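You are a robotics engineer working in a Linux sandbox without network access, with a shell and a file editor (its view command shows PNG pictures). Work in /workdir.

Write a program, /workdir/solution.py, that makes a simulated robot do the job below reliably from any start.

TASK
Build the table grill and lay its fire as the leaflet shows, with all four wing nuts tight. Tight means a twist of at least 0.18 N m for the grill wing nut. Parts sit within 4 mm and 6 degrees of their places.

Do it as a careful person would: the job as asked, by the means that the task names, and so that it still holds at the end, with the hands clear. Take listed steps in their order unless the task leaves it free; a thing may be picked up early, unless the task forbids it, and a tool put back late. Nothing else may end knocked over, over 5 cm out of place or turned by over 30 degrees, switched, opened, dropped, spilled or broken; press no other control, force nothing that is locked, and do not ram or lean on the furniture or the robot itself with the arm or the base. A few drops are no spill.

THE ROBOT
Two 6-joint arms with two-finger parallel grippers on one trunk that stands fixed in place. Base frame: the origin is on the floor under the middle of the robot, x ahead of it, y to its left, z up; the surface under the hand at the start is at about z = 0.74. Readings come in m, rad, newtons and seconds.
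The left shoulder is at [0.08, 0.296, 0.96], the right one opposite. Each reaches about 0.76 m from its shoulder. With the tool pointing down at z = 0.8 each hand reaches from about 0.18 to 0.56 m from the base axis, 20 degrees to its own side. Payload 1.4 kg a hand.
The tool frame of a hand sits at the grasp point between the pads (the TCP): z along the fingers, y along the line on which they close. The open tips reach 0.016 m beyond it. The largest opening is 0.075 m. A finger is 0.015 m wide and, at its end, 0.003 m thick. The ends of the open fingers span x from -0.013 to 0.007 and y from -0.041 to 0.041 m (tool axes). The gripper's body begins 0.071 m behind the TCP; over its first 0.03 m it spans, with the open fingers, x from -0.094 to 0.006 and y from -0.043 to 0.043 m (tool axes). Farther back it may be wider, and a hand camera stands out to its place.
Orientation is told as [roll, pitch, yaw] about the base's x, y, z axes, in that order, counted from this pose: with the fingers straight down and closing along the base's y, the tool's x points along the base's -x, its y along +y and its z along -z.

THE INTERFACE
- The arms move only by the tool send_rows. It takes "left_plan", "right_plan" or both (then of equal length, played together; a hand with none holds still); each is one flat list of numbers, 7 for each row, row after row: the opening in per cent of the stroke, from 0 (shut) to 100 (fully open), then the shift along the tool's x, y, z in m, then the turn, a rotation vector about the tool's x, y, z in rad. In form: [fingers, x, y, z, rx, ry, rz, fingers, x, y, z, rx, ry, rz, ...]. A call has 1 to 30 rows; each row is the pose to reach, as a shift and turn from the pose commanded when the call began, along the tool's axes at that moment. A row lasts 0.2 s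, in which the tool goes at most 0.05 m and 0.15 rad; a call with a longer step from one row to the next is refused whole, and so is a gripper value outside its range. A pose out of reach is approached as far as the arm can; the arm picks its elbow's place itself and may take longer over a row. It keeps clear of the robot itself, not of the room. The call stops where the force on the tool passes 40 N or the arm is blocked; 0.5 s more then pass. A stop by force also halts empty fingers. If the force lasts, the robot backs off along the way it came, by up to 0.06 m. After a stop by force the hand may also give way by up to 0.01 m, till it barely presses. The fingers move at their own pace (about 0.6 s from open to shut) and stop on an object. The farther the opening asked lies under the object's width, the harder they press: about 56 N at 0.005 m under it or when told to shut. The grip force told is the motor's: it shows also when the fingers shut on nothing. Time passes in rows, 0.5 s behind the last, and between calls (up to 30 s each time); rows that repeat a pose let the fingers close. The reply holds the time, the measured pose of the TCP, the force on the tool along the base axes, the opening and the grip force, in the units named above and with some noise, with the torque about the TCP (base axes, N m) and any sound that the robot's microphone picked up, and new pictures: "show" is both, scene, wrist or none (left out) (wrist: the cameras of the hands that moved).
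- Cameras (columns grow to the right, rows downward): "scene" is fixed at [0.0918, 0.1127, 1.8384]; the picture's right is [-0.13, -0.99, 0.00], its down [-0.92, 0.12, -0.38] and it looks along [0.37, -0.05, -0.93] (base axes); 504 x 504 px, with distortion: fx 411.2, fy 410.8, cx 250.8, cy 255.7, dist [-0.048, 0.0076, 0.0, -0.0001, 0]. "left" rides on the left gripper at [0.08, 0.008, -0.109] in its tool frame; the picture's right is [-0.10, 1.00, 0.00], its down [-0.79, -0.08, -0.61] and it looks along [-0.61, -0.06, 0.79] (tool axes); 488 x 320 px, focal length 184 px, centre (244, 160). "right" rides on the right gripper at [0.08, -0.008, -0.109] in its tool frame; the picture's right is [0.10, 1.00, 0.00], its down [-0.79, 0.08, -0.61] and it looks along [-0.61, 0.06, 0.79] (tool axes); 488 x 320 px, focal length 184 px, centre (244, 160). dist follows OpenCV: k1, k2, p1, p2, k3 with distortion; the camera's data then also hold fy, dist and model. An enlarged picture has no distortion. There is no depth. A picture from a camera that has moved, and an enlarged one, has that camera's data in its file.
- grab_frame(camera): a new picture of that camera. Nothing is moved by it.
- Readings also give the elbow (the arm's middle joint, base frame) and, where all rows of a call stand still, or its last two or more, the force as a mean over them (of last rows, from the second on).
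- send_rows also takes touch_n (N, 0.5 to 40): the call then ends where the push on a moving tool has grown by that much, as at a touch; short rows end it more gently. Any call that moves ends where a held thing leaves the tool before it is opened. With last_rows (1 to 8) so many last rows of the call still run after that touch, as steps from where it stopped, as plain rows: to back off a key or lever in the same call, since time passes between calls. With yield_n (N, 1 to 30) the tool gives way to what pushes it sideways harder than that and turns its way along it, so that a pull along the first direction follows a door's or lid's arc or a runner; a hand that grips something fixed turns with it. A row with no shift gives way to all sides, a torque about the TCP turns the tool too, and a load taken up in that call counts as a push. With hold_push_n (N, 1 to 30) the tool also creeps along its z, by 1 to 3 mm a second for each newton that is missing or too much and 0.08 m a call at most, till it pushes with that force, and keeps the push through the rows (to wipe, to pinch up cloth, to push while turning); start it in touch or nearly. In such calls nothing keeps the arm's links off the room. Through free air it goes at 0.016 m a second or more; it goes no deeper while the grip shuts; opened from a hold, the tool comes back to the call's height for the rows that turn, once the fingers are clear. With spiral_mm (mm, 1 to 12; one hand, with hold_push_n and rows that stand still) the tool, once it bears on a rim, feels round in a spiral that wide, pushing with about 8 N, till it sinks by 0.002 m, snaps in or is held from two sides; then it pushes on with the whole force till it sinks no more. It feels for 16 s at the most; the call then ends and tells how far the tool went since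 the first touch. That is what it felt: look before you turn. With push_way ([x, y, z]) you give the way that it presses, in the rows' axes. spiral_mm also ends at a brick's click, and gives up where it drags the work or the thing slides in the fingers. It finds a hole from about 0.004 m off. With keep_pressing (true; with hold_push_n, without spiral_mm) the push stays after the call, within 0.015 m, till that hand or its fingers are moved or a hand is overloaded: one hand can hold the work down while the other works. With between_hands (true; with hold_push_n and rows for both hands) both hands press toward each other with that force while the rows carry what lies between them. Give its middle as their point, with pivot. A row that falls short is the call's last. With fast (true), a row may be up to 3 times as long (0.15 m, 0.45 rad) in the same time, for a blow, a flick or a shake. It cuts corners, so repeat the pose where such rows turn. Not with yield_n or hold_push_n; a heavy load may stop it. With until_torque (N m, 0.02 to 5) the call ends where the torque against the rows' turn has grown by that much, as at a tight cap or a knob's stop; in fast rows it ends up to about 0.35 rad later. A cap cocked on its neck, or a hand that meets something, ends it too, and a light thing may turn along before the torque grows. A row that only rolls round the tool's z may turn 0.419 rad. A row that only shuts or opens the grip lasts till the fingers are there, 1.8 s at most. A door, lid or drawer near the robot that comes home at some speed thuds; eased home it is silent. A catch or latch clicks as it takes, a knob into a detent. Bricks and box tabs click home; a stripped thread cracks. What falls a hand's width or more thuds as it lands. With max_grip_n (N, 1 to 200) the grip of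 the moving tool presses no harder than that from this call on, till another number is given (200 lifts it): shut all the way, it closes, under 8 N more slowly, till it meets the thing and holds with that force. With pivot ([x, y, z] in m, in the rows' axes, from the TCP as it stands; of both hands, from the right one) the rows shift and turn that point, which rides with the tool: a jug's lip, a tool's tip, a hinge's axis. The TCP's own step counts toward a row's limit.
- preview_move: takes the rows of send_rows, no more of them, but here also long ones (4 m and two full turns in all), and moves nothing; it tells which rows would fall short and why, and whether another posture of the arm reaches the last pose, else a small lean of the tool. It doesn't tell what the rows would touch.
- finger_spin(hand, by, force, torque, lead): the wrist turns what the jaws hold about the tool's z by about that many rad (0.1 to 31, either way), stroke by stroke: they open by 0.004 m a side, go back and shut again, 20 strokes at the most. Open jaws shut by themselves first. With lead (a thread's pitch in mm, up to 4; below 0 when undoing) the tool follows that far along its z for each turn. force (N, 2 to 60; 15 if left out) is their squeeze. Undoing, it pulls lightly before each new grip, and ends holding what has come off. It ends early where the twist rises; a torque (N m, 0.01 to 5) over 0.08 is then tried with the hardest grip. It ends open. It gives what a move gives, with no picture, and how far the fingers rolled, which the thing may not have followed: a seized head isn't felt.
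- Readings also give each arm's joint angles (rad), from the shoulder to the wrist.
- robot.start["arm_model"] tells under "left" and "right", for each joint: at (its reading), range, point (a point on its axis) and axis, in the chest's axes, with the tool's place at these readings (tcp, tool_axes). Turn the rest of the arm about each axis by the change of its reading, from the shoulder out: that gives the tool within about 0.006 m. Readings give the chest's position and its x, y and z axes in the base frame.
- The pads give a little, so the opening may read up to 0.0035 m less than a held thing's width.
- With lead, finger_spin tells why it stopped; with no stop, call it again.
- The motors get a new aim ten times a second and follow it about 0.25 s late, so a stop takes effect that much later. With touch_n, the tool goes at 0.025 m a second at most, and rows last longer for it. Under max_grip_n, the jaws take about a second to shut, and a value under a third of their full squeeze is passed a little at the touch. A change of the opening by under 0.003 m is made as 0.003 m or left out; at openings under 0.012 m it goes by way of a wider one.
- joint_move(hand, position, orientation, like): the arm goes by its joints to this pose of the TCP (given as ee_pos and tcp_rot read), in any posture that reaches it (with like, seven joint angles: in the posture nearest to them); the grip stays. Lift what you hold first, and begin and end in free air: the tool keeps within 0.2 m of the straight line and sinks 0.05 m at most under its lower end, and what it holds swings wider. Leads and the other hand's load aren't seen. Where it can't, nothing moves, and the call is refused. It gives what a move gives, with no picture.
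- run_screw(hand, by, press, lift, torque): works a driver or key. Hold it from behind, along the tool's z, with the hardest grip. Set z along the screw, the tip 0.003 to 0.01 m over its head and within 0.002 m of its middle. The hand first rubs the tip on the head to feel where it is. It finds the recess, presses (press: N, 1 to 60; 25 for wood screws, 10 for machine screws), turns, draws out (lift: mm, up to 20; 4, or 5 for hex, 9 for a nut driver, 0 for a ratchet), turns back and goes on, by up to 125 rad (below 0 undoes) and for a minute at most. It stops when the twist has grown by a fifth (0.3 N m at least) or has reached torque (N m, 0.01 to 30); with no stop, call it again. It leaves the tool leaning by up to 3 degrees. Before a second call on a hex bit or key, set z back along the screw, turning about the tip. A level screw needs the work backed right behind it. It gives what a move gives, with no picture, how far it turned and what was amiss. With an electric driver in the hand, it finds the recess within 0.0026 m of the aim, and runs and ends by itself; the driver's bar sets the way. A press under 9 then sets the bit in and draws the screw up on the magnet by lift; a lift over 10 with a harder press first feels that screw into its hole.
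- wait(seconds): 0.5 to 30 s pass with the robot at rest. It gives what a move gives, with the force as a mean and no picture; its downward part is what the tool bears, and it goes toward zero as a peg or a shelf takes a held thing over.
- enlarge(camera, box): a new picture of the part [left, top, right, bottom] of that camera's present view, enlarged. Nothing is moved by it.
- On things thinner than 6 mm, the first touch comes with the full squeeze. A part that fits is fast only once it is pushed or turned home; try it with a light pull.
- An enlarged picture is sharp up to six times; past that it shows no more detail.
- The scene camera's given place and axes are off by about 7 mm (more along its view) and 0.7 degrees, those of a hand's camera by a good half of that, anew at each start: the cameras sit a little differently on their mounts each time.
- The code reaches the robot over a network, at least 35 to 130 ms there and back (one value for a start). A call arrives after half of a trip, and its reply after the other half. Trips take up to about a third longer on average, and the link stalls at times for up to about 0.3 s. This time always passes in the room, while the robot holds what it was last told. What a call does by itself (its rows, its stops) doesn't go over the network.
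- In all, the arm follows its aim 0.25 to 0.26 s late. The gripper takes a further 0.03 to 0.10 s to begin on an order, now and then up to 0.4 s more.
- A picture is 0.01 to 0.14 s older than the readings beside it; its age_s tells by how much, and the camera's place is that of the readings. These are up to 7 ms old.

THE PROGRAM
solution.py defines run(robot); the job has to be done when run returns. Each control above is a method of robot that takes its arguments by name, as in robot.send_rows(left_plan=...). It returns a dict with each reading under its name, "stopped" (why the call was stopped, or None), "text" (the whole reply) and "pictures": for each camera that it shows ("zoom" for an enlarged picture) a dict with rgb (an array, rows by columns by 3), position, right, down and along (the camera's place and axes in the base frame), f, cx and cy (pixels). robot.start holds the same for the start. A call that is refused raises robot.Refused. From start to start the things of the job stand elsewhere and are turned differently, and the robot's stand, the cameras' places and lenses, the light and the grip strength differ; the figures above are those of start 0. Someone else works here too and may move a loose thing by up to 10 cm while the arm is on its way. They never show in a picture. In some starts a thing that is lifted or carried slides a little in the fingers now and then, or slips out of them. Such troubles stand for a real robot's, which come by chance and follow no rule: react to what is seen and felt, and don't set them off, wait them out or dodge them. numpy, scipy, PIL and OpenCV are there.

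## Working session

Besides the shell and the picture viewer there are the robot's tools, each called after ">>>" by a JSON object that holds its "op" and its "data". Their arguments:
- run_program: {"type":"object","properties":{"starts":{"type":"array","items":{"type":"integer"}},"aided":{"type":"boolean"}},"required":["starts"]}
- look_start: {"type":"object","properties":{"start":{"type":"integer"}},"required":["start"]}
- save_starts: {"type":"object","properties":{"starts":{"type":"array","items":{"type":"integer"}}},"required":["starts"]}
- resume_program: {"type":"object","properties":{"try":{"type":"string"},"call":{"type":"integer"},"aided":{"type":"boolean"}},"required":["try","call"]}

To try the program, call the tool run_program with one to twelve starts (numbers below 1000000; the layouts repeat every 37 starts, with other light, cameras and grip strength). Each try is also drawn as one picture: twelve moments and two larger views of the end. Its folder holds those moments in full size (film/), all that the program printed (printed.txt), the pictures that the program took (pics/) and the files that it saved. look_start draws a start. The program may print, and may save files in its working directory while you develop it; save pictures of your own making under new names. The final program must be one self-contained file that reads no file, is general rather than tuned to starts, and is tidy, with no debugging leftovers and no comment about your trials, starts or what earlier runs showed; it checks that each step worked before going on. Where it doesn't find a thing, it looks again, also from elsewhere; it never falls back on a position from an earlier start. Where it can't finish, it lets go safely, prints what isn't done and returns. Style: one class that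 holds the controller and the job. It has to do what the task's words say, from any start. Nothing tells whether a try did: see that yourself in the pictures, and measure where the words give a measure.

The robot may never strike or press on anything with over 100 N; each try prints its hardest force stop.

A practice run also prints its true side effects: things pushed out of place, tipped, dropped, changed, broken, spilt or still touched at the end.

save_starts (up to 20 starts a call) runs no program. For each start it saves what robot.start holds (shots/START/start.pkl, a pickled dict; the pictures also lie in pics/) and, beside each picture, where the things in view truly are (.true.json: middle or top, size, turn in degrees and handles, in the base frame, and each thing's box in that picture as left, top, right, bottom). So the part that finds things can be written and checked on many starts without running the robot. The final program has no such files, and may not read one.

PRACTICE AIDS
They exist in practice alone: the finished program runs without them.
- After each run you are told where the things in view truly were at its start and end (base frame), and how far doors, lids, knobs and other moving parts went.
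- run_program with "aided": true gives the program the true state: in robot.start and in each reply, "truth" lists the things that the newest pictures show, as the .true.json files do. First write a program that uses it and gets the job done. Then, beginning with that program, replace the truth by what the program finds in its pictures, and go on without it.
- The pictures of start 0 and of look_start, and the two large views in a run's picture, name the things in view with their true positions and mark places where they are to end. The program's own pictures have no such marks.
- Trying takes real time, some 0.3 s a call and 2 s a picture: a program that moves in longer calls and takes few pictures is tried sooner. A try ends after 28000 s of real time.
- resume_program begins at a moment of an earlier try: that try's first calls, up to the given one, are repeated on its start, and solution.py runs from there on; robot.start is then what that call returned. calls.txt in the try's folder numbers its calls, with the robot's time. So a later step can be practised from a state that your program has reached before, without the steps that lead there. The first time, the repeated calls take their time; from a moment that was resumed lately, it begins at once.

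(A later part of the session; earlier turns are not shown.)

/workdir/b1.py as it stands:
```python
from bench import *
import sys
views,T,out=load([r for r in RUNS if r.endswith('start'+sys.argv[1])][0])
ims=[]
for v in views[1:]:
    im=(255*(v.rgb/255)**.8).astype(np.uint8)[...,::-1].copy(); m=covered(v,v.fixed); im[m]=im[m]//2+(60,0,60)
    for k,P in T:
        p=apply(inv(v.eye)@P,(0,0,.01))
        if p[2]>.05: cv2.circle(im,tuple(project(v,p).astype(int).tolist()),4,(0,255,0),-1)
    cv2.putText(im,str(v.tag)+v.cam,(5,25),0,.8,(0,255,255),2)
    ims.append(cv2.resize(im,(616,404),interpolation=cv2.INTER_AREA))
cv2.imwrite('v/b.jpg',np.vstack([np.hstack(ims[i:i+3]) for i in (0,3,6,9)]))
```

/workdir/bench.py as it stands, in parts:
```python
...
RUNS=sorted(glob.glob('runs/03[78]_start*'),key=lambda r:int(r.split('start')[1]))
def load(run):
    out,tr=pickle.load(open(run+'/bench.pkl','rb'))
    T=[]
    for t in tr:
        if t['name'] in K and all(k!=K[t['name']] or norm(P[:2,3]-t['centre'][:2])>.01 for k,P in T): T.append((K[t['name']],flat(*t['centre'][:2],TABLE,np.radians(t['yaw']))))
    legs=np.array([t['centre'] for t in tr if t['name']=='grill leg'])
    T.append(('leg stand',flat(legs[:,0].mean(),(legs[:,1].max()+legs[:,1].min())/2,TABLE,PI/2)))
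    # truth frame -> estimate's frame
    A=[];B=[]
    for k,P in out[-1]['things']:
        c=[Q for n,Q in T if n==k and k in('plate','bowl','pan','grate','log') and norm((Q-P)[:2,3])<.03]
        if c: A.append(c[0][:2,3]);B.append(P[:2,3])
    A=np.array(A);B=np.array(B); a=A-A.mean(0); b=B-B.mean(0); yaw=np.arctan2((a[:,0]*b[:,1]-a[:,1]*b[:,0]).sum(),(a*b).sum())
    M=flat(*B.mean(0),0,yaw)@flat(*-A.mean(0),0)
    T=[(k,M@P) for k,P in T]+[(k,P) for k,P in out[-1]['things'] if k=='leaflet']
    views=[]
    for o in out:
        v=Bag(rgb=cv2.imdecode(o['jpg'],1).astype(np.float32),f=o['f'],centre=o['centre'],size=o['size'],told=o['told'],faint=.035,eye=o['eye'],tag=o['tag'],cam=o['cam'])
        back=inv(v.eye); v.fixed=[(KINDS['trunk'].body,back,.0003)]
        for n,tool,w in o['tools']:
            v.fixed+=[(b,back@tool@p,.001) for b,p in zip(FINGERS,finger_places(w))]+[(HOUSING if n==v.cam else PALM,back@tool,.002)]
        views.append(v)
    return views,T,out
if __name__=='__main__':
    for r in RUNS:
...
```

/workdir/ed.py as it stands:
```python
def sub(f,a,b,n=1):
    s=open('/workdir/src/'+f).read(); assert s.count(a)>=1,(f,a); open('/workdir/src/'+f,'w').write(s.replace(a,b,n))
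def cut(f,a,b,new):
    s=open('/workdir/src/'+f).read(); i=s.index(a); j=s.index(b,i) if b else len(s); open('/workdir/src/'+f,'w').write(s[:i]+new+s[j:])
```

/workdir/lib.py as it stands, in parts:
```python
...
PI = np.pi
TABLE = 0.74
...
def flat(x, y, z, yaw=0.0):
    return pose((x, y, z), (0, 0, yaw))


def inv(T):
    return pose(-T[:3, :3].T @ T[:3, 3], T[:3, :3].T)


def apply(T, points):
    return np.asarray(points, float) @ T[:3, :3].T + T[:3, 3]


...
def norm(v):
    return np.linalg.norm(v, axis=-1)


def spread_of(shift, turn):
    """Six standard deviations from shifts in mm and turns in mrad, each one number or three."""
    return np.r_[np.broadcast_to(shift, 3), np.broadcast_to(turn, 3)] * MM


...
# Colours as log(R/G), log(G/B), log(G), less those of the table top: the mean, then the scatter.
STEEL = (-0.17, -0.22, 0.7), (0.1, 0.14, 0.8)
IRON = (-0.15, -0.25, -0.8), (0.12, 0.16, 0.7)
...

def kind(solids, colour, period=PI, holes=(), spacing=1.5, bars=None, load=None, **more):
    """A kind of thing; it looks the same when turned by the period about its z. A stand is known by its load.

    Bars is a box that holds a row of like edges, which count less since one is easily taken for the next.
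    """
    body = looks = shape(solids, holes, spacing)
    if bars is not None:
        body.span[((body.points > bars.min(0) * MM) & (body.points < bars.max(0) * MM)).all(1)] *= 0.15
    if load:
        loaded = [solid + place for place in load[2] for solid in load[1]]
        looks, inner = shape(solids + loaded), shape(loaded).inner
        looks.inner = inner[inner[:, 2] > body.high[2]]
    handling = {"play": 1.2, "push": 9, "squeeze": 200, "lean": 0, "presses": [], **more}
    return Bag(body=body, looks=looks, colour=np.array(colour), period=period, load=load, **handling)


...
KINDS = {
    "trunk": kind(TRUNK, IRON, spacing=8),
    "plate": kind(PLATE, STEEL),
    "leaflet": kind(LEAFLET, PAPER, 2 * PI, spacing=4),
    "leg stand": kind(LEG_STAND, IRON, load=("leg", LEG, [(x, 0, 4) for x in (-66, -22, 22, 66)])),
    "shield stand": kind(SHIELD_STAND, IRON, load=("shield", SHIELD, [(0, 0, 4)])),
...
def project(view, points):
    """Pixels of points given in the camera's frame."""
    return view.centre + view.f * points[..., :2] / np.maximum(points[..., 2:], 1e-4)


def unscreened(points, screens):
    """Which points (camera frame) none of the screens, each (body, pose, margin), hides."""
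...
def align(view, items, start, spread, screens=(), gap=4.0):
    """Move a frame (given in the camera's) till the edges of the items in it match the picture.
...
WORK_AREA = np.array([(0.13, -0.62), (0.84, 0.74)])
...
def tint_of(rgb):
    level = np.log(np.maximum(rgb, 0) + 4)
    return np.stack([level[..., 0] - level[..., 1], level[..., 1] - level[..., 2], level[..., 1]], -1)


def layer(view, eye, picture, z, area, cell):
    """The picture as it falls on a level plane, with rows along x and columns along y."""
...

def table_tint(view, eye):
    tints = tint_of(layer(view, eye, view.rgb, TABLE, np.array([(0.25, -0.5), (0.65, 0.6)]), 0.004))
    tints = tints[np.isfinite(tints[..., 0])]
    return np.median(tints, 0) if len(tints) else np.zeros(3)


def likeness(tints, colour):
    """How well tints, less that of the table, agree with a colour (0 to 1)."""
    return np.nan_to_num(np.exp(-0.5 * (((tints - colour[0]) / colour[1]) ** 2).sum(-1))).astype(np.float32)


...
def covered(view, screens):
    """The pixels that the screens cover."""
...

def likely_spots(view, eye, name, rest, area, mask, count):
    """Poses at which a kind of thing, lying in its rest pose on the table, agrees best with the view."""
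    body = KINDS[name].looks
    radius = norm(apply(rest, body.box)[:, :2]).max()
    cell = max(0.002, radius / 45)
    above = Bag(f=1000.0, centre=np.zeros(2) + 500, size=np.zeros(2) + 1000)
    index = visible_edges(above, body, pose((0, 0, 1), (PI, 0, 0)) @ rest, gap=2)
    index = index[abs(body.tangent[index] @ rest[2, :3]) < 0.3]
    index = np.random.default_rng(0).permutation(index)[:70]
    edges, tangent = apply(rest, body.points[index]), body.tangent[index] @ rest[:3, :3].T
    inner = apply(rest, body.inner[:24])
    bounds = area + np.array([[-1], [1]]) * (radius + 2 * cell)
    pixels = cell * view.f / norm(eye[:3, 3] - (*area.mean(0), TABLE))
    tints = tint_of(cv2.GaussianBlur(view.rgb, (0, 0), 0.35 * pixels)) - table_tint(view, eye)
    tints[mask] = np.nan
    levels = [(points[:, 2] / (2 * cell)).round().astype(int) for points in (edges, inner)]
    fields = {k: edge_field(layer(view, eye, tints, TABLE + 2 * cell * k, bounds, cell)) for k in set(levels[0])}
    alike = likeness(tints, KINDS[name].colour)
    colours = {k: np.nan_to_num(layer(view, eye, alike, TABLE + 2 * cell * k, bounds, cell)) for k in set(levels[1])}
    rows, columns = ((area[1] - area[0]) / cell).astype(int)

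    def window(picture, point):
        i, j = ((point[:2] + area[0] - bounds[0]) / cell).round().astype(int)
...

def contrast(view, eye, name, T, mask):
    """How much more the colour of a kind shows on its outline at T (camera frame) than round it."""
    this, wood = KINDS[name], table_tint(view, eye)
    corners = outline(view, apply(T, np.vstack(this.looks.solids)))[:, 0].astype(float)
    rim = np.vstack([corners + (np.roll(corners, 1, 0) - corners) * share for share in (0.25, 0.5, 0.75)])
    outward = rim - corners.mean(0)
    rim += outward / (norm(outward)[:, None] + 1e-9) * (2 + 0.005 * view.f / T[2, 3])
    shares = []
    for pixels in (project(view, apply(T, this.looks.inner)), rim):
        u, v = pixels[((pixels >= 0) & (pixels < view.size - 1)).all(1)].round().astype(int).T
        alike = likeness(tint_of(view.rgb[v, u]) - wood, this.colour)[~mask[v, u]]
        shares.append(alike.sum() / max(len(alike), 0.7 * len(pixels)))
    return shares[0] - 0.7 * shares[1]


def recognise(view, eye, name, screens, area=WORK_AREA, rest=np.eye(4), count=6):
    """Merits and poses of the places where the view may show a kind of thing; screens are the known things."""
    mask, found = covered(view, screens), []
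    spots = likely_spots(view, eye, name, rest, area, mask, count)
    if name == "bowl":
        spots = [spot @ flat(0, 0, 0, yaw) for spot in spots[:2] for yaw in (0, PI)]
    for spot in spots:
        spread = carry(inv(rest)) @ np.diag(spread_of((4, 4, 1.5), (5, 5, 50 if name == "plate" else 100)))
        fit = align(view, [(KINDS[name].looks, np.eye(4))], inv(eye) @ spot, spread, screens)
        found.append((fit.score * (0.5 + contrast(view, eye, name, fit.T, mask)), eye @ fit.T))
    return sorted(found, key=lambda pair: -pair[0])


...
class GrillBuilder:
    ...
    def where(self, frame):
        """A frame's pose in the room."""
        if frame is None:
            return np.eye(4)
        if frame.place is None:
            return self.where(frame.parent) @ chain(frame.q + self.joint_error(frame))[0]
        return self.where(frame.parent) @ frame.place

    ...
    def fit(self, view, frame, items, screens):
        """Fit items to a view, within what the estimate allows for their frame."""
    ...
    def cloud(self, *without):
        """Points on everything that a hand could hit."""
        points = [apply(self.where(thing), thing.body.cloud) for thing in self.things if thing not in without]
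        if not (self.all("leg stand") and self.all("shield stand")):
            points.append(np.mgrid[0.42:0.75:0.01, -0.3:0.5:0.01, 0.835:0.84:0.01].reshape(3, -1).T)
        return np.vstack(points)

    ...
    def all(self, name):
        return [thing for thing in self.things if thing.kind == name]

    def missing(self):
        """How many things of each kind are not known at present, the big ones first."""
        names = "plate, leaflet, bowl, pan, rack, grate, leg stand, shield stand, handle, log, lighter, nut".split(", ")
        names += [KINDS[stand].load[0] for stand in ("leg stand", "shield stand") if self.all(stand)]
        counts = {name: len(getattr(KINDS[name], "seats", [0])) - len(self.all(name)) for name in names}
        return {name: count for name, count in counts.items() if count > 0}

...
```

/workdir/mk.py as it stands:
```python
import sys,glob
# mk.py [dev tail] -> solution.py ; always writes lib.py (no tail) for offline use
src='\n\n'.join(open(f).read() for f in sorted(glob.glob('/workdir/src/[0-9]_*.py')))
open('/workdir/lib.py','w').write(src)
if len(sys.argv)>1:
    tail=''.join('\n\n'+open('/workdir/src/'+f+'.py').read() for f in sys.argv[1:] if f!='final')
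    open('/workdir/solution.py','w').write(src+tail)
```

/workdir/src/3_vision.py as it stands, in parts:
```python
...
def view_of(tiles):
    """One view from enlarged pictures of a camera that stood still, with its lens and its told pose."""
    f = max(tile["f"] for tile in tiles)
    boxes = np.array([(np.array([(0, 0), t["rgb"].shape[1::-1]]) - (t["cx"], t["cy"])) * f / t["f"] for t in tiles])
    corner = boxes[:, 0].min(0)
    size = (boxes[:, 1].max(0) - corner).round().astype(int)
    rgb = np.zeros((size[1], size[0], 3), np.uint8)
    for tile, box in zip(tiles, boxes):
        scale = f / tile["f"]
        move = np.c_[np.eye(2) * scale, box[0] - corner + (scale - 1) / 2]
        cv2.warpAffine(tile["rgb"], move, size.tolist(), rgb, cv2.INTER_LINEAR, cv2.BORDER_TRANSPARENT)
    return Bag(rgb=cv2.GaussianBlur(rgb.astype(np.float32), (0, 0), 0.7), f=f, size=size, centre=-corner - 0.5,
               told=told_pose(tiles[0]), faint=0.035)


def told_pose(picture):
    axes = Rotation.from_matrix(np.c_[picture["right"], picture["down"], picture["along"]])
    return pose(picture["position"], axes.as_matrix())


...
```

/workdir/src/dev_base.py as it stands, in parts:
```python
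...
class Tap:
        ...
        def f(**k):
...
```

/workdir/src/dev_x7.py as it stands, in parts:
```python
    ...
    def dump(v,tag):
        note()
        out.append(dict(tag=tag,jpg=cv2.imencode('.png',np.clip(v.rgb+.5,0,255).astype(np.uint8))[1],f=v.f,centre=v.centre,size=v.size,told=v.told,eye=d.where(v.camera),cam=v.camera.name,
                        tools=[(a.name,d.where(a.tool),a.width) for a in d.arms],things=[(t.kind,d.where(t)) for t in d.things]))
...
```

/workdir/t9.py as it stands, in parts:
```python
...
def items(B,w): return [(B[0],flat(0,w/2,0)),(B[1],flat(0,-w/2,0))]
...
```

View /workdir/v/b.jpg

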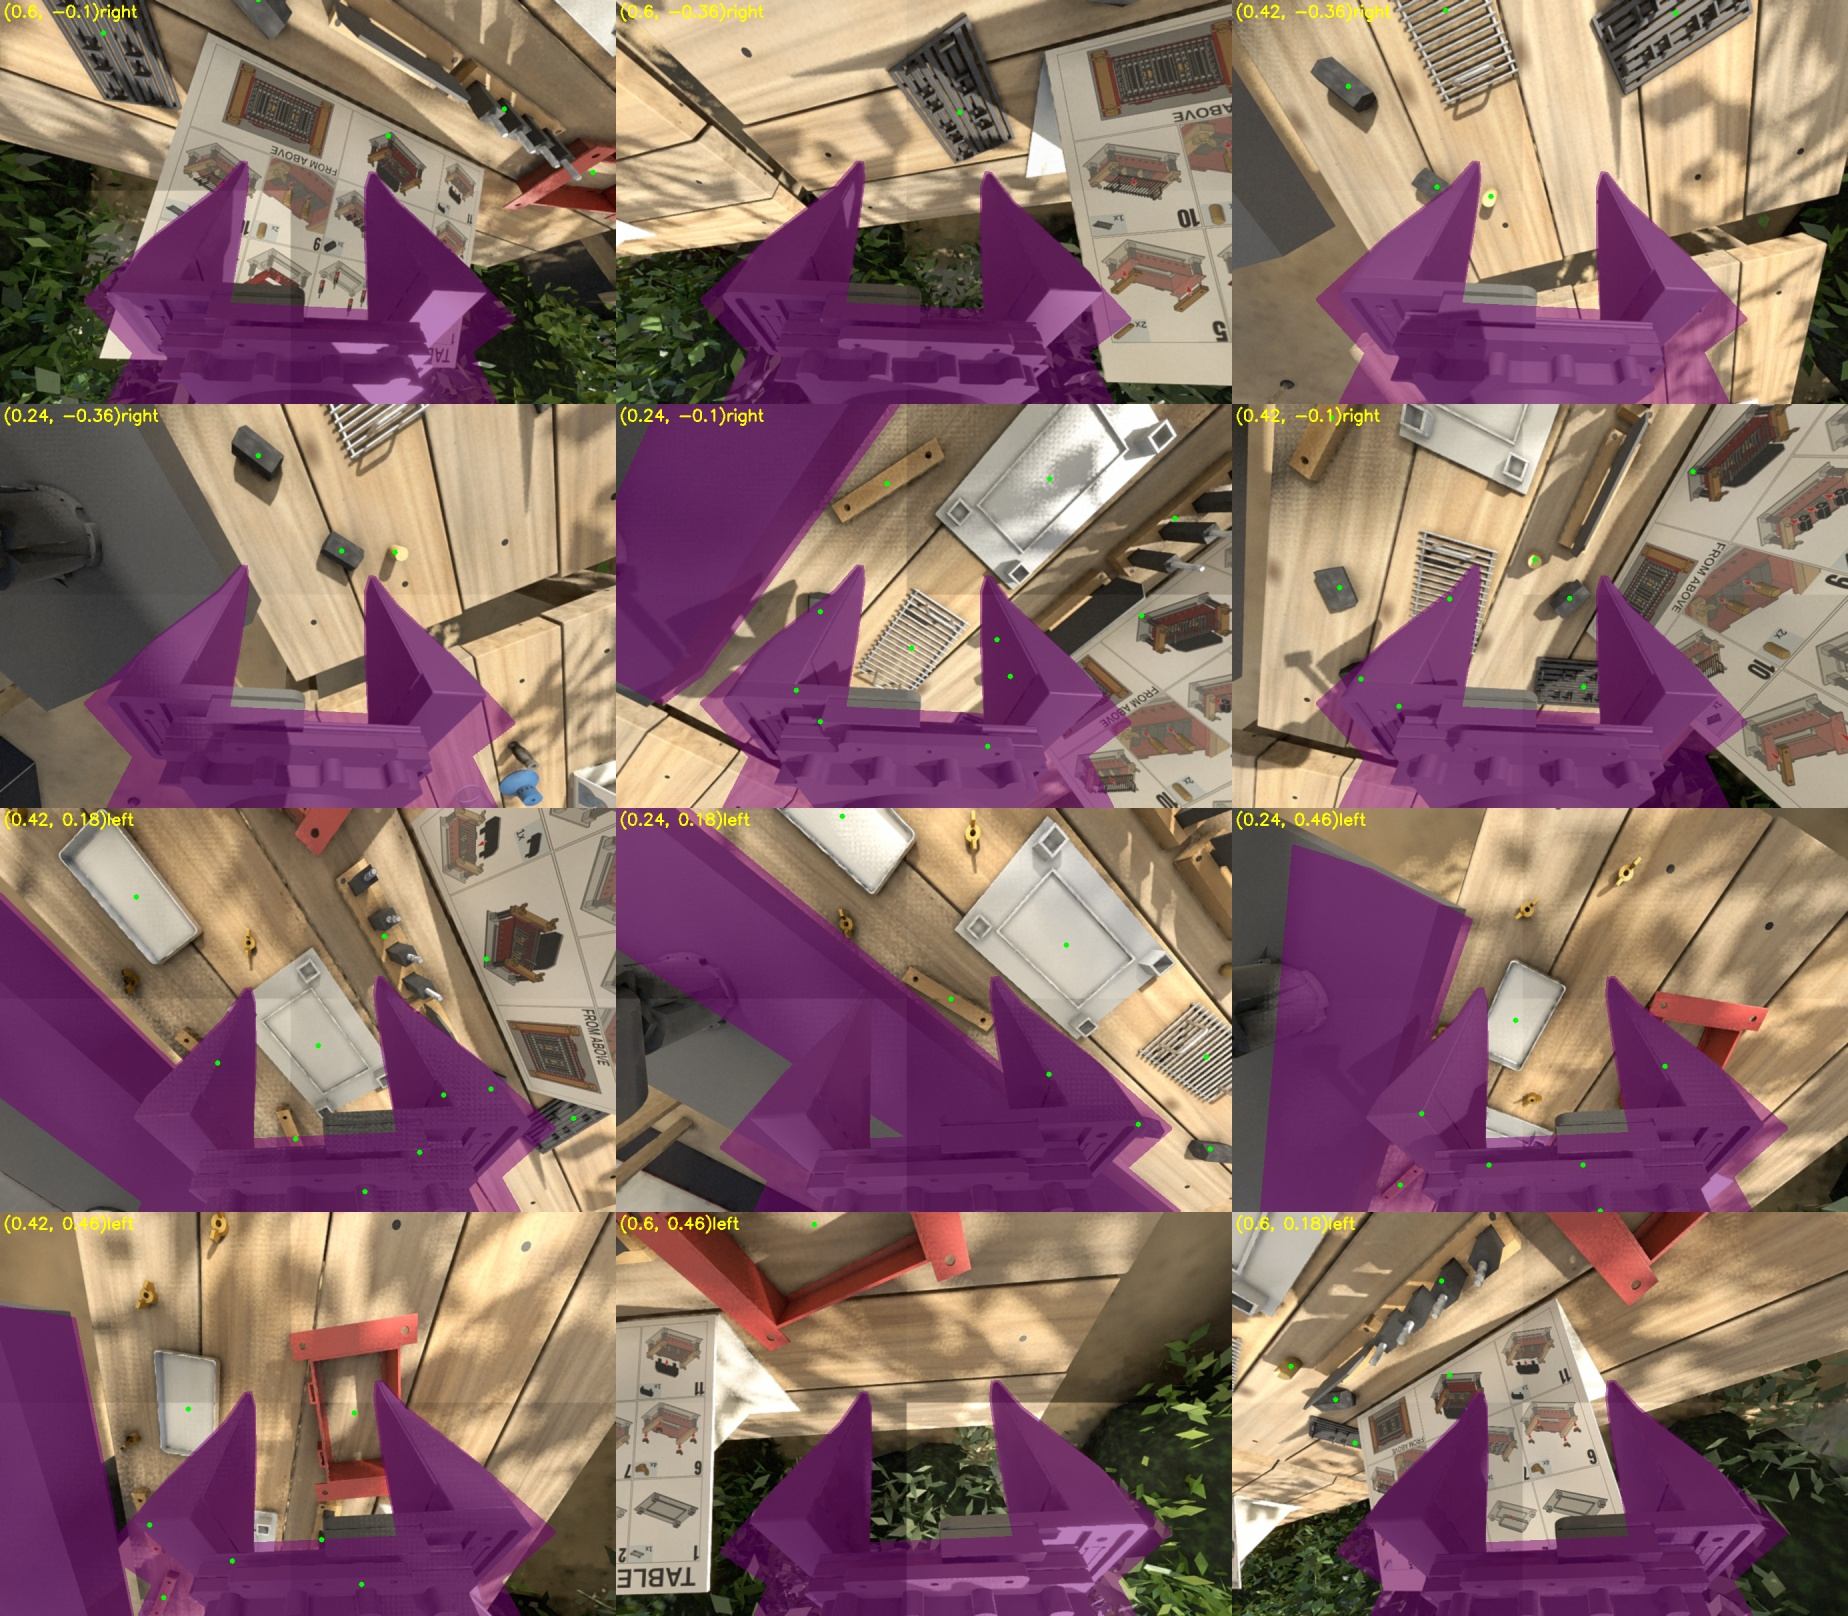

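```bash
cd /workdir; cat runs/037_start5/pics/006_zoom.json | head -c 700; echo; python3 - <<'EOF'
from ed import *
sub('src/3_vision.py','''    rgb = np.zeros((size[1], size[0], 3), np.uint8)
    for tile, box in zip(tiles, boxes):
        scale = f / tile["f"]
        move = np.c_[np.eye(2) * scale, box[0] - corner + (scale - 1) / 2]
        cv2.warpAffine(tile["rgb"], move, size.tolist(), rgb, cv2.INTER_LINEAR, cv2.BORDER_TRANSPARENT)
    return Bag(rgb=cv2.GaussianBlur(rgb.astype(np.float32), (0, 0), 0.7), f=f, size=size, centre=-corner - 0.5,
               told=told_pose(tiles[0]), faint=0.035)''','''    rgb = np.full((size[1], size[0], 3), np.nan, np.float32)
    for tile, box in zip(tiles, boxes):
        scale = f / tile["f"]
        move = np.c_[np.eye(2) * scale, box[0] - corner + (scale - 1) / 2]
        part = cv2.warpAffine(np.float32(tile["rgb"]), move, size.tolist(), borderValue=(np.nan,) * 3)
        both = np.isfinite(rgb + part)[..., 0]
        gain = np.median((rgb[both] + 2) / (part[both] + 2), 0) if both.any() else 1  # each has its own exposure
        rgb = np.where(np.isnan(part), rgb, part * np.float32(gain))
    return Bag(rgb=cv2.GaussianBlur(np.nan_to_num(rgb), (0, 0), 0.7), f=f, size=size, centre=-corner - 0.5,
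               told=told_pose(tiles[0]), faint=0.035)''')
EOF
cat ed.py; python3 mk.py; cat > b2.py <<'EOF'
# rebuild mosaics with equalised tiles
from bench import *
for r in RUNS:
    out,tr=pickle.load(open(r+'/bench.pkl','rb'))
    js=[(f,json.load(open(f))) for f in sorted(glob.glob(r+'/pics/*_zoom.json'))]
    for o in out:
        tiles=[dict(j,rgb=cv2.imread(f[:-4]+'png')[...,::-1]) for f,j in js if norm(np.array(j['position'])-o['told'][:3,3])<.0008]
        v=view_of(tiles)
        if abs(v.size-o['size']).max()>1: print(r,o['tag'],len(tiles),v.size,o['size']); continue
        o['jpg']=cv2.imencode('.png',np.clip(v.rgb*100,0,65535).astype(np.uint16))[1]; o['size']=v.size;o['centre']=v.centre
    pickle.dump((out,tr),open(r+'/bench2.pkl','wb'))
EOF
python3 b2.py
```

```text
{"position": [0.1296, -0.9119, 1.2172], "right": [0.971, -0.239, 0.0], "down": [-0.1024, -0.4161, -0.9035], "along": [0.2159, 0.8773, -0.4286], "f": 1178.8, "cx": 301.9, "cy": 307.0, "age_s": 0.077}
def sub(f,a,b,n=1):
    s=open('/workdir/src/'+f).read(); assert s.count(a)>=1,(f,a); open('/workdir/src/'+f,'w').write(s.replace(a,b,n))
def cut(f,a,b,new):
    s=open('/workdir/src/'+f).read(); i=s.index(a); j=s.index(b,i) if b else len(s); open('/workdir/src/'+f,'w').write(s[:i]+new+s[j:])
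runs/037_start5 (0.6, 0.46) 2 [488 606] [924 606]
runs/037_start19 (0.42, 0.46) 2 [488 606] [924 606]Traceback (most recent call last):
  File "<stdin>", line 2, in <module>
  File "/workdir/ed.py", line 2, in sub
    s=open('/workdir/src/'+f).read(); assert s.count(a)>=1,(f,a); open('/workdir/src/'+f,'w').write(s.replace(a,b,n))
      ~~~~^^^^^^^^^^^^^^^^^^^
FileNotFoundError: [Errno 2] No such file or directory: '/workdir/src/src/3_vision.py'
```

```bash
cd /workdir; python3 - <<'EOF'
from ed import *
cut('3_vision.py','    rgb = np.zeros((size[1], size[0], 3), np.uint8)','def told_pose','''    rgb = np.full((size[1], size[0], 3), np.nan, np.float32)
    for tile, box in zip(tiles, boxes):
        scale = f / tile["f"]
        move = np.c_[np.eye(2) * scale, box[0] - corner + (scale - 1) / 2]
        part = cv2.warpAffine(np.float32(tile["rgb"]), move, size.tolist(), borderValue=(np.nan,) * 3)
        both = np.isfinite(rgb + part)[..., 0]
        gain = np.median((rgb[both] + 2) / (part[both] + 2), 0) if both.any() else 1  # each has its own exposure
        rgb = np.where(np.isnan(part), rgb, part * np.float32(gain))
    return Bag(rgb=cv2.GaussianBlur(np.nan_to_num(rgb), (0, 0), 0.7), f=f, size=size, centre=-corner - 0.5,
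               told=told_pose(tiles[0]), faint=0.035)


''')
EOF
python3 mk.py; sed -i 's/<.0008\]/<.002]/' b2.py; python3 b2.py; sed -i "s#run+'/bench.pkl'#run+'/bench2.pkl'#; s#cv2.imdecode(o\['jpg'\],1).astype(np.float32)#(lambda a:a.astype(np.float32)/(100 if a.dtype==np.uint16 else 1))(cv2.imdecode(o['jpg'],-1))#" bench.py; sed -i 's/im=(255\*(v.rgb\/255)\*\*.8)/im=(255*(v.rgb.clip(0,255)\/255)**.8)/' b1.py; python3 b1.py 17
```

```text
(no output)
```

View /workdir/v/b.jpg

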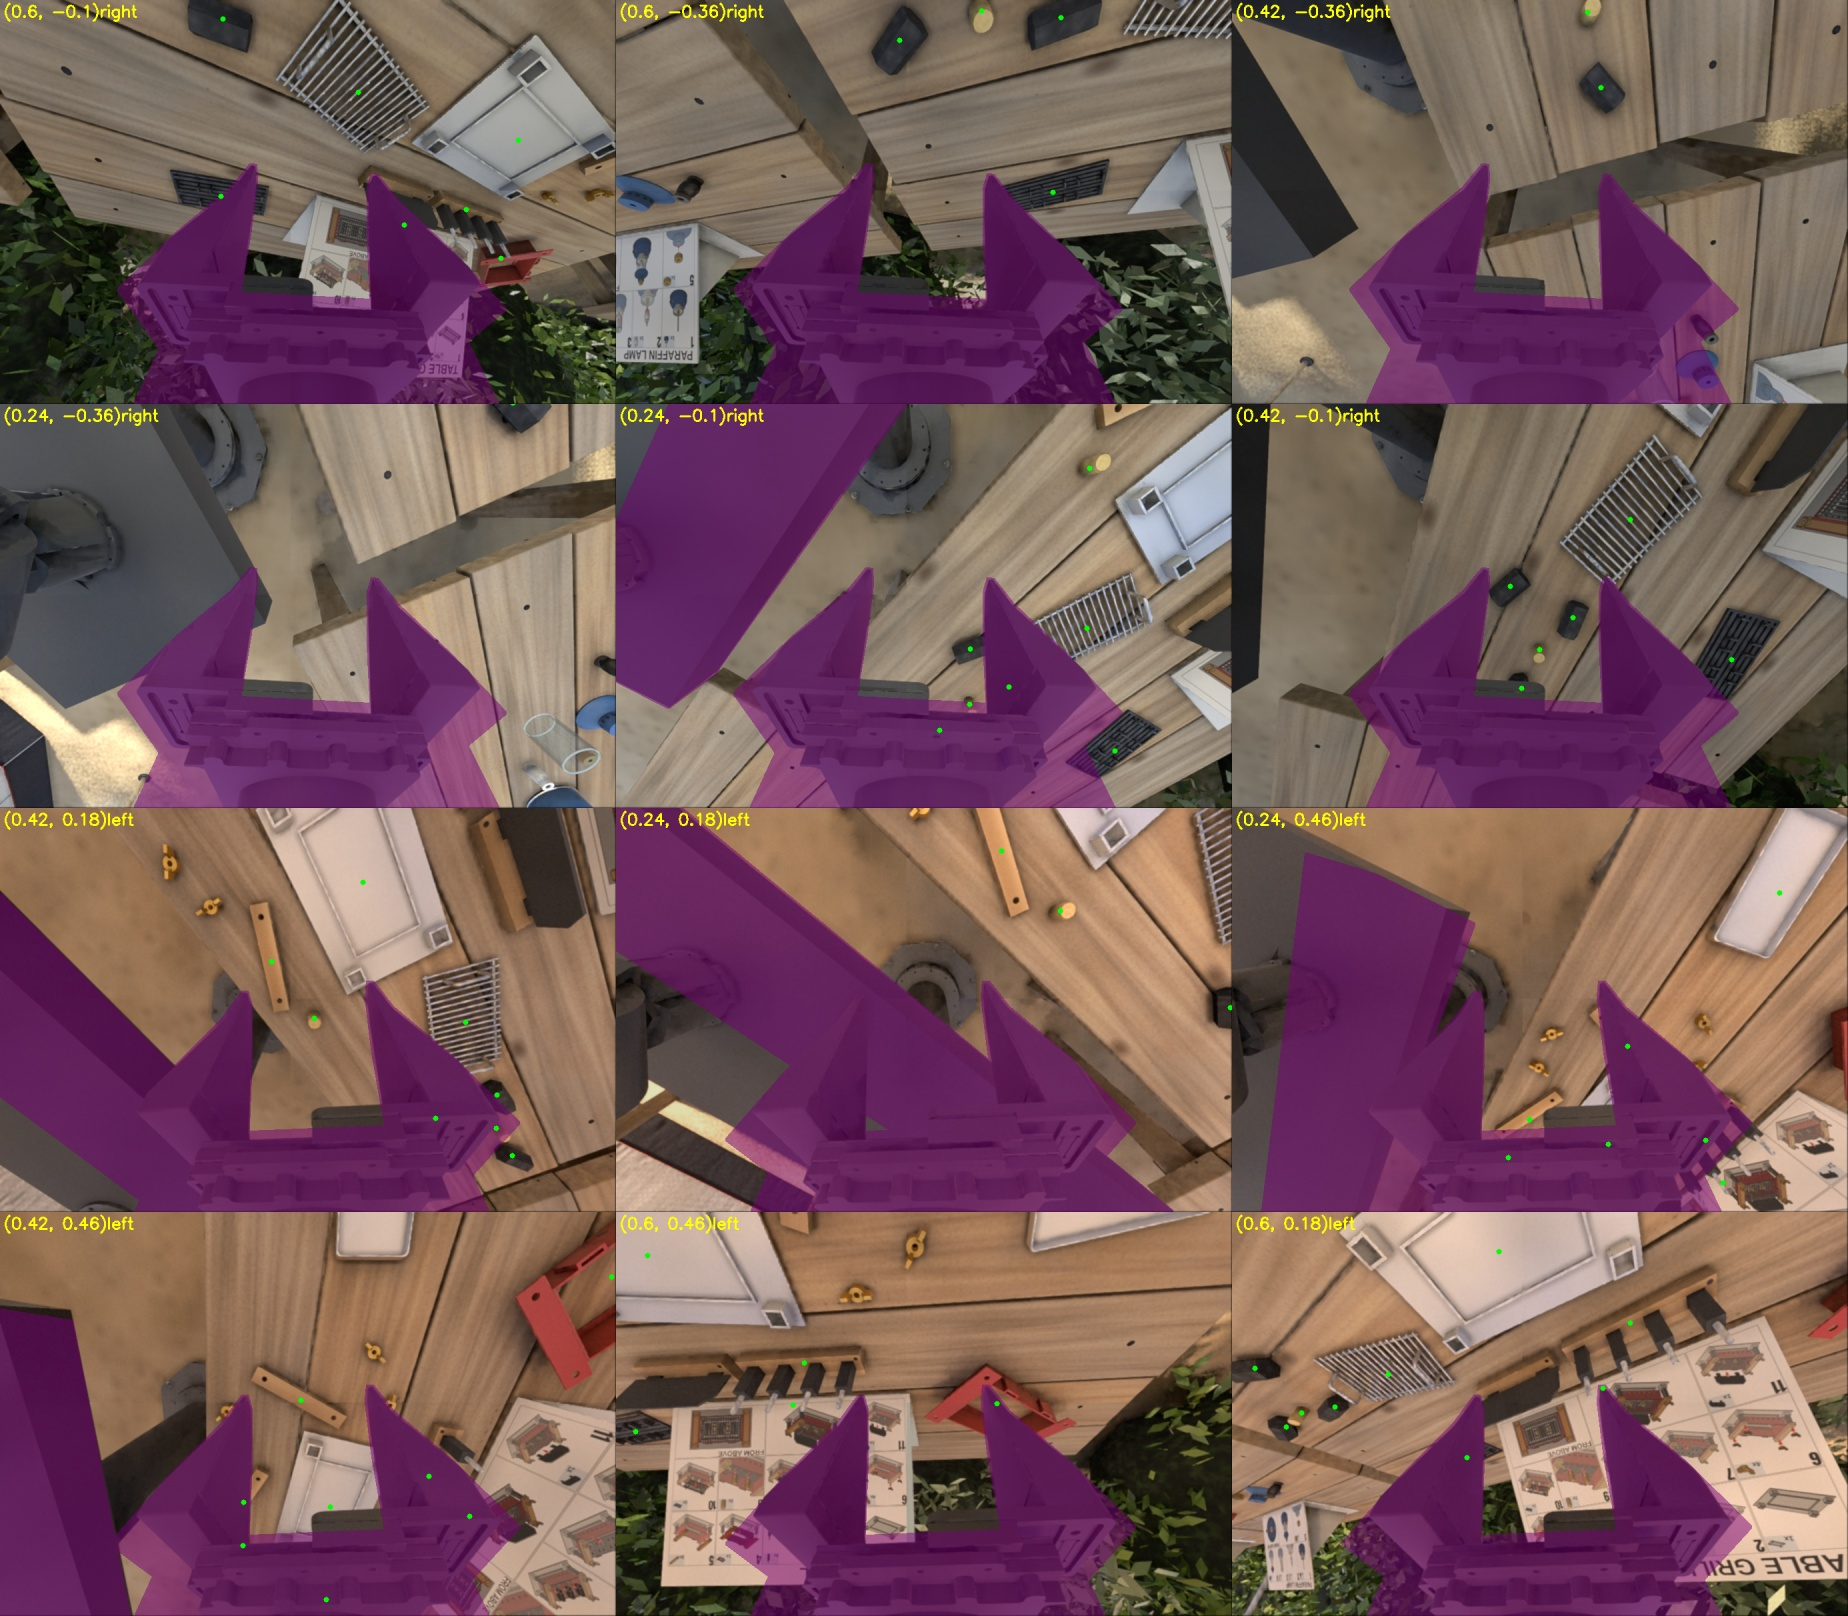

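```bash
cd /workdir; cat > b3.py <<'EOF'
from bench import *
def wood_of(v,eye,mask):
    t=tint_of(v.rgb); t[mask]=np.nan
    t=layer(v,eye,t,TABLE,np.array([(0.22,-0.5),(0.7,0.6)]),0.004).reshape(-1,3)
    t=t[(t[:,0]>.05)&(t[:,1]>.05)&(t[:,0]<.6)]
    return np.median(t,0)
R=collections.defaultdict(list)
for r in RUNS:
    views,T,out=load(r)
    T=T+[(k,P) for k,P in out[-1]['things'] if k in('nut','shield stand')]
    for v in views:
        back=inv(v.eye); scr=v.fixed+[(KINDS[k].looks,back@P,.0003) for k,P in T]; wood=wood_of(v,v.eye,covered(v,scr))
        for i,(k,P) in enumerate(T):
            b=KINDS[k].looks; others=[s for j,s in enumerate(scr) if j!=i+len(v.fixed)]
            c=apply(back@P,b.inner); px=project(v,c); ok=(c[:,2]>.05)&((px>2)&(px<v.size-3)).all(1)&unscreened(c,others)
            if ok.mean()<.8 or k=='leaflet': continue
            f=align(v,[(b,np.eye(4))],back@P,np.diag(spread_of((6,6,3),(5,5,30))),others)
            if k=='bowl':
                g=align(v,[(b,np.eye(4))],back@P@flat(0,0,0,PI),np.diag(spread_of((6,6,3),(5,5,30))),others); f=max(f,g,key=lambda f:f.score)
            px=project(v,apply(f.T,b.inner))[ok].round().astype(int).clip(0,v.size-1)
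            t=tint_of(v.rgb[px[:,1],px[:,0]])-wood
            R[k].append((f.score,len(f.points),v.cam=='scene',*np.median(t,0),*t.std(0),*wood,norm(f.T[:3,3])))
for k,a in R.items():
    a=np.array(a); g=a[a[:,0]>.45]
    print(k,len(a),'score pct5/25/50',np.percentile(a[:,0],[5,25,50]),'tint',g[:,3:6].mean(0),'sd',g[:,3:6].std(0),'in-sd',g[:,6:9].mean(0),'lo',np.percentile(g[:,3:6],2,axis=0),'hi',np.percentile(g[:,3:6],98,axis=0))
a=np.vstack(list(R.values())); print('wood',a[:,9:12].mean(0),a[:,9:12].min(0),a[:,9:12].max(0))
EOF
time python3 b3.py
```

```text
bowl 41 score pct5/25/50 [0.74 0.8  0.83] tint [ 0.7  -0.08 -0.88] sd [0.12 0.08 0.29] in-sd [0.21 0.12 0.53] lo [ 0.42 -0.21 -1.57] hi [ 0.89  0.05 -0.48]
log 170 score pct5/25/50 [0.72 0.77 0.81] tint [-0.15 -0.25 -1.09] sd [0.02 0.03 0.23] in-sd [0.04 0.05 0.32] lo [-0.19 -0.31 -1.51] hi [-0.11 -0.19 -0.45]
rack 42 score pct5/25/50 [0.66 0.73 0.8 ] tint [-0.15 -0.22  0.14] sd [0.02 0.04 0.16] in-sd [0.04 0.06 0.3 ] lo [-0.18 -0.28 -0.23] hi [-0.11 -0.14  0.44]
pan 36 score pct5/25/50 [0.62 0.66 0.73] tint [-0.17 -0.24  0.49] sd [0.02 0.03 0.19] in-sd [0.04 0.06 0.27] lo [-0.21 -0.3   0.04] hi [-0.15 -0.18  0.77]
plate 37 score pct5/25/50 [0.72 0.78 0.8 ] tint [-0.17 -0.24  0.44] sd [0.02 0.05 0.27] in-sd [0.02 0.04 0.26] lo [-0.22 -0.32 -0.01] hi [-0.15 -0.17  1.24]
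grate 42 score pct5/25/50 [0.61 0.67 0.72] tint [-0.16 -0.27 -0.9 ] sd [0.02 0.03 0.25] in-sd [0.05 0.06 0.38] lo [-0.2  -0.33 -1.34] hi [-0.13 -0.22 -0.37]
handle 68 score pct5/25/50 [0.7  0.77 0.83] tint [0.09 0.15 0.01] sd [0.01 0.02 0.14] in-sd [0.04 0.06 0.37] lo [ 0.06  0.11 -0.43] hi [0.11 0.2  0.14]
lighter 83 score pct5/25/50 [0.73 0.77 0.83] tint [0.03 0.27 0.07] sd [0.03 0.04 0.27] in-sd [0.02 0.06 0.33] lo [-0.03  0.17 -0.47] hi [0.08 0.35 0.44]
leg stand 52 score pct5/25/50 [0.57 0.6  0.64] tint [-0.13 -0.19 -1.14] sd [0.03 0.04 0.24] in-sd [0.04 0.06 0.54] lo [-0.18 -0.26 -1.65] hi [-0.07 -0.13 -0.62]
nut 143 score pct5/25/50 [0.53 0.77 0.81] tint [ 0.13  0.56 -0.12] sd [0.06 0.11 0.3 ] in-sd [0.08 0.24 0.4 ] lo [ 0.04  0.35 -0.69] hi [0.27 0.81 0.37]
shield stand 42 score pct5/25/50 [0.53 0.62 0.66] tint [-0.12 -0.18 -1.1 ] sd [0.02 0.03 0.18] in-sd [0.04 0.06 0.21] lo [-0.16 -0.26 -1.55] hi [-0.07 -0.14 -0.84]
wood [0.19 0.27 4.57] [0.09 0.14 3.99] [0.34 0.38 5.21]
real	0m26.667s
user	0m33.274s
sys	0m0.415s
```

```bash
cd /workdir; python3 - <<'EOF'
from ed import *
cut('2_parts.py','STEEL = (','\n\n\ndef kind','''STEEL = (-0.16, -0.23, 0.35), (0.06, 0.1, 0.7)
IRON = (-0.14, -0.23, -1.0), (0.08, 0.12, 0.6)
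PAPER = (-0.14, -0.14, 0.5), (0.1, 0.14, 0.8)
RED = (0.7, -0.08, -0.85), (0.3, 0.18, 0.8)
BEECH = (0.09, 0.15, 0.0), (0.055, 0.085, 0.65)
WOOL = (0.03, 0.27, 0.07), (0.055, 0.11, 0.65)
BRASS = (0.13, 0.6, -0.15), (0.13, 0.28, 0.8)''')
cut('3_vision.py','def table_tint','def likeness','''def table_tint(view, eye, mask):
    """The usual tint of the wood that a view shows beside the masked pixels."""
    rgb = np.where(mask[..., None], np.nan, view.rgb)
    tints = tint_of(layer(view, eye, rgb, TABLE, np.array([(0.22, -0.5), (0.7, 0.6)]), 0.004))
    tints = tints[(tints[..., :2].min(2) > 0.05) & (tints[..., 0] < 0.6)]
    return np.median(tints, 0) if len(tints) else np.zeros(3)


''')
sub('3_vision.py','def likely_spots(view, eye, name, rest, area, mask, count):','def likely_spots(view, eye, name, rest, area, mask, wood, count):')
sub('3_vision.py',' - table_tint(view, eye)\n',' - wood\n')
sub('3_vision.py','def contrast(view, eye, name, T, mask):','def contrast(view, name, T, mask, wood):')
sub('3_vision.py','this, wood = KINDS[name], table_tint(view, eye)','this = KINDS[name]')
sub('3_vision.py','''    spots = likely_spots(view, eye, name, rest, area, mask, count)''','''    wood = table_tint(view, eye, mask)
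    spots = likely_spots(view, eye, name, rest, area, mask, wood, count)''')
sub('3_vision.py','contrast(view, eye, name, fit.T, mask)','contrast(view, name, fit.T, mask, wood)')
EOF
python3 mk.py; cat > b4.py <<'EOF'
# per kind candidates with labels -> cand/N.pkl
from bench import *
import lib,sys,time,os
from multiprocessing import Pool
NAMES="plate, leaflet, bowl, pan, rack, grate, leg stand, shield stand, handle, log, lighter, nut".split(", ")
def one(r):
    views,T,out=load(r); res=[]
    extra=f'cand/extra{r.split("start")[1]}.pkl'
    T=T+(pickle.load(open(extra,'rb')) if os.path.exists(extra) else [(k,P) for k,P in out[-1]['things'] if k=='shield stand'])
    for vi,v in enumerate(views):
        back=inv(v.eye); area=WORK_AREA if vi==0 else np.clip(np.array(v.tag)+np.array([[-.22],[.22]]),*WORK_AREA)
        every=v.fixed+[(KINDS[k].looks,back@P,.0003) for k,P in T]
        for ni,n in enumerate(NAMES):
            if ONLY and n not in ONLY: continue
            scr=v.fixed+[(KINDS[k].looks,back@P,.0003) for k,P in T if NAMES.index(k)<ni]
            cnt=len(getattr(KINDS[n],'seats',[0])); t0=time.process_time()
            info=[]; oa,oc=lib.align,lib.contrast
            def A(*a,**k): f=oa(*a,**k); info.append([f.score,len(f.points)]); return f
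            def C(*a): c=oc(*a); info[-1].append(c); return c
            lib.align,lib.contrast=A,C
            found=recognise(v,v.eye,n,scr,area,count=2*cnt+4)
            lib.align,lib.contrast=oa,oc
            info=sorted(info,key=lambda i:-i[0]*(.5+i[2]))
            vis=[]
            for i,(k,P) in enumerate(T):
                if k==n and (P[:2,3]>area[0]).all() and (P[:2,3]<area[1]).all():
                    c=apply(back@P,KINDS[k].looks.cloud[::5]); px=project(v,c)
                    vis.append((P,((c[:,2]>.05)&((px>2)&(px<v.size-3)).all(1)&unscreened(c,[s for j,s in enumerate(every) if j!=i+len(v.fixed)])).mean()))
            res.append(dict(run=r,vi=vi,name=n,found=found,info=info,vis=vis,all=[P for k,P in T if k==n],t=time.process_time()-t0))
    return res
ONLY=os.environ.get('ONLY','').split(',') if os.environ.get('ONLY') else None
if __name__=='__main__':
    os.makedirs('cand',exist_ok=True)
    with Pool(2) as p: R=sum(p.map(one,RUNS,1),[])
    pickle.dump(R,open('cand/all.pkl','wb'))
EOF
export OMP_NUM_THREADS=1 OPENBLAS_NUM_THREADS=1; time timeout 560 python3 b4.py
```

```text
real	6m9.143s
user	12m5.067s
sys	0m2.951s
```

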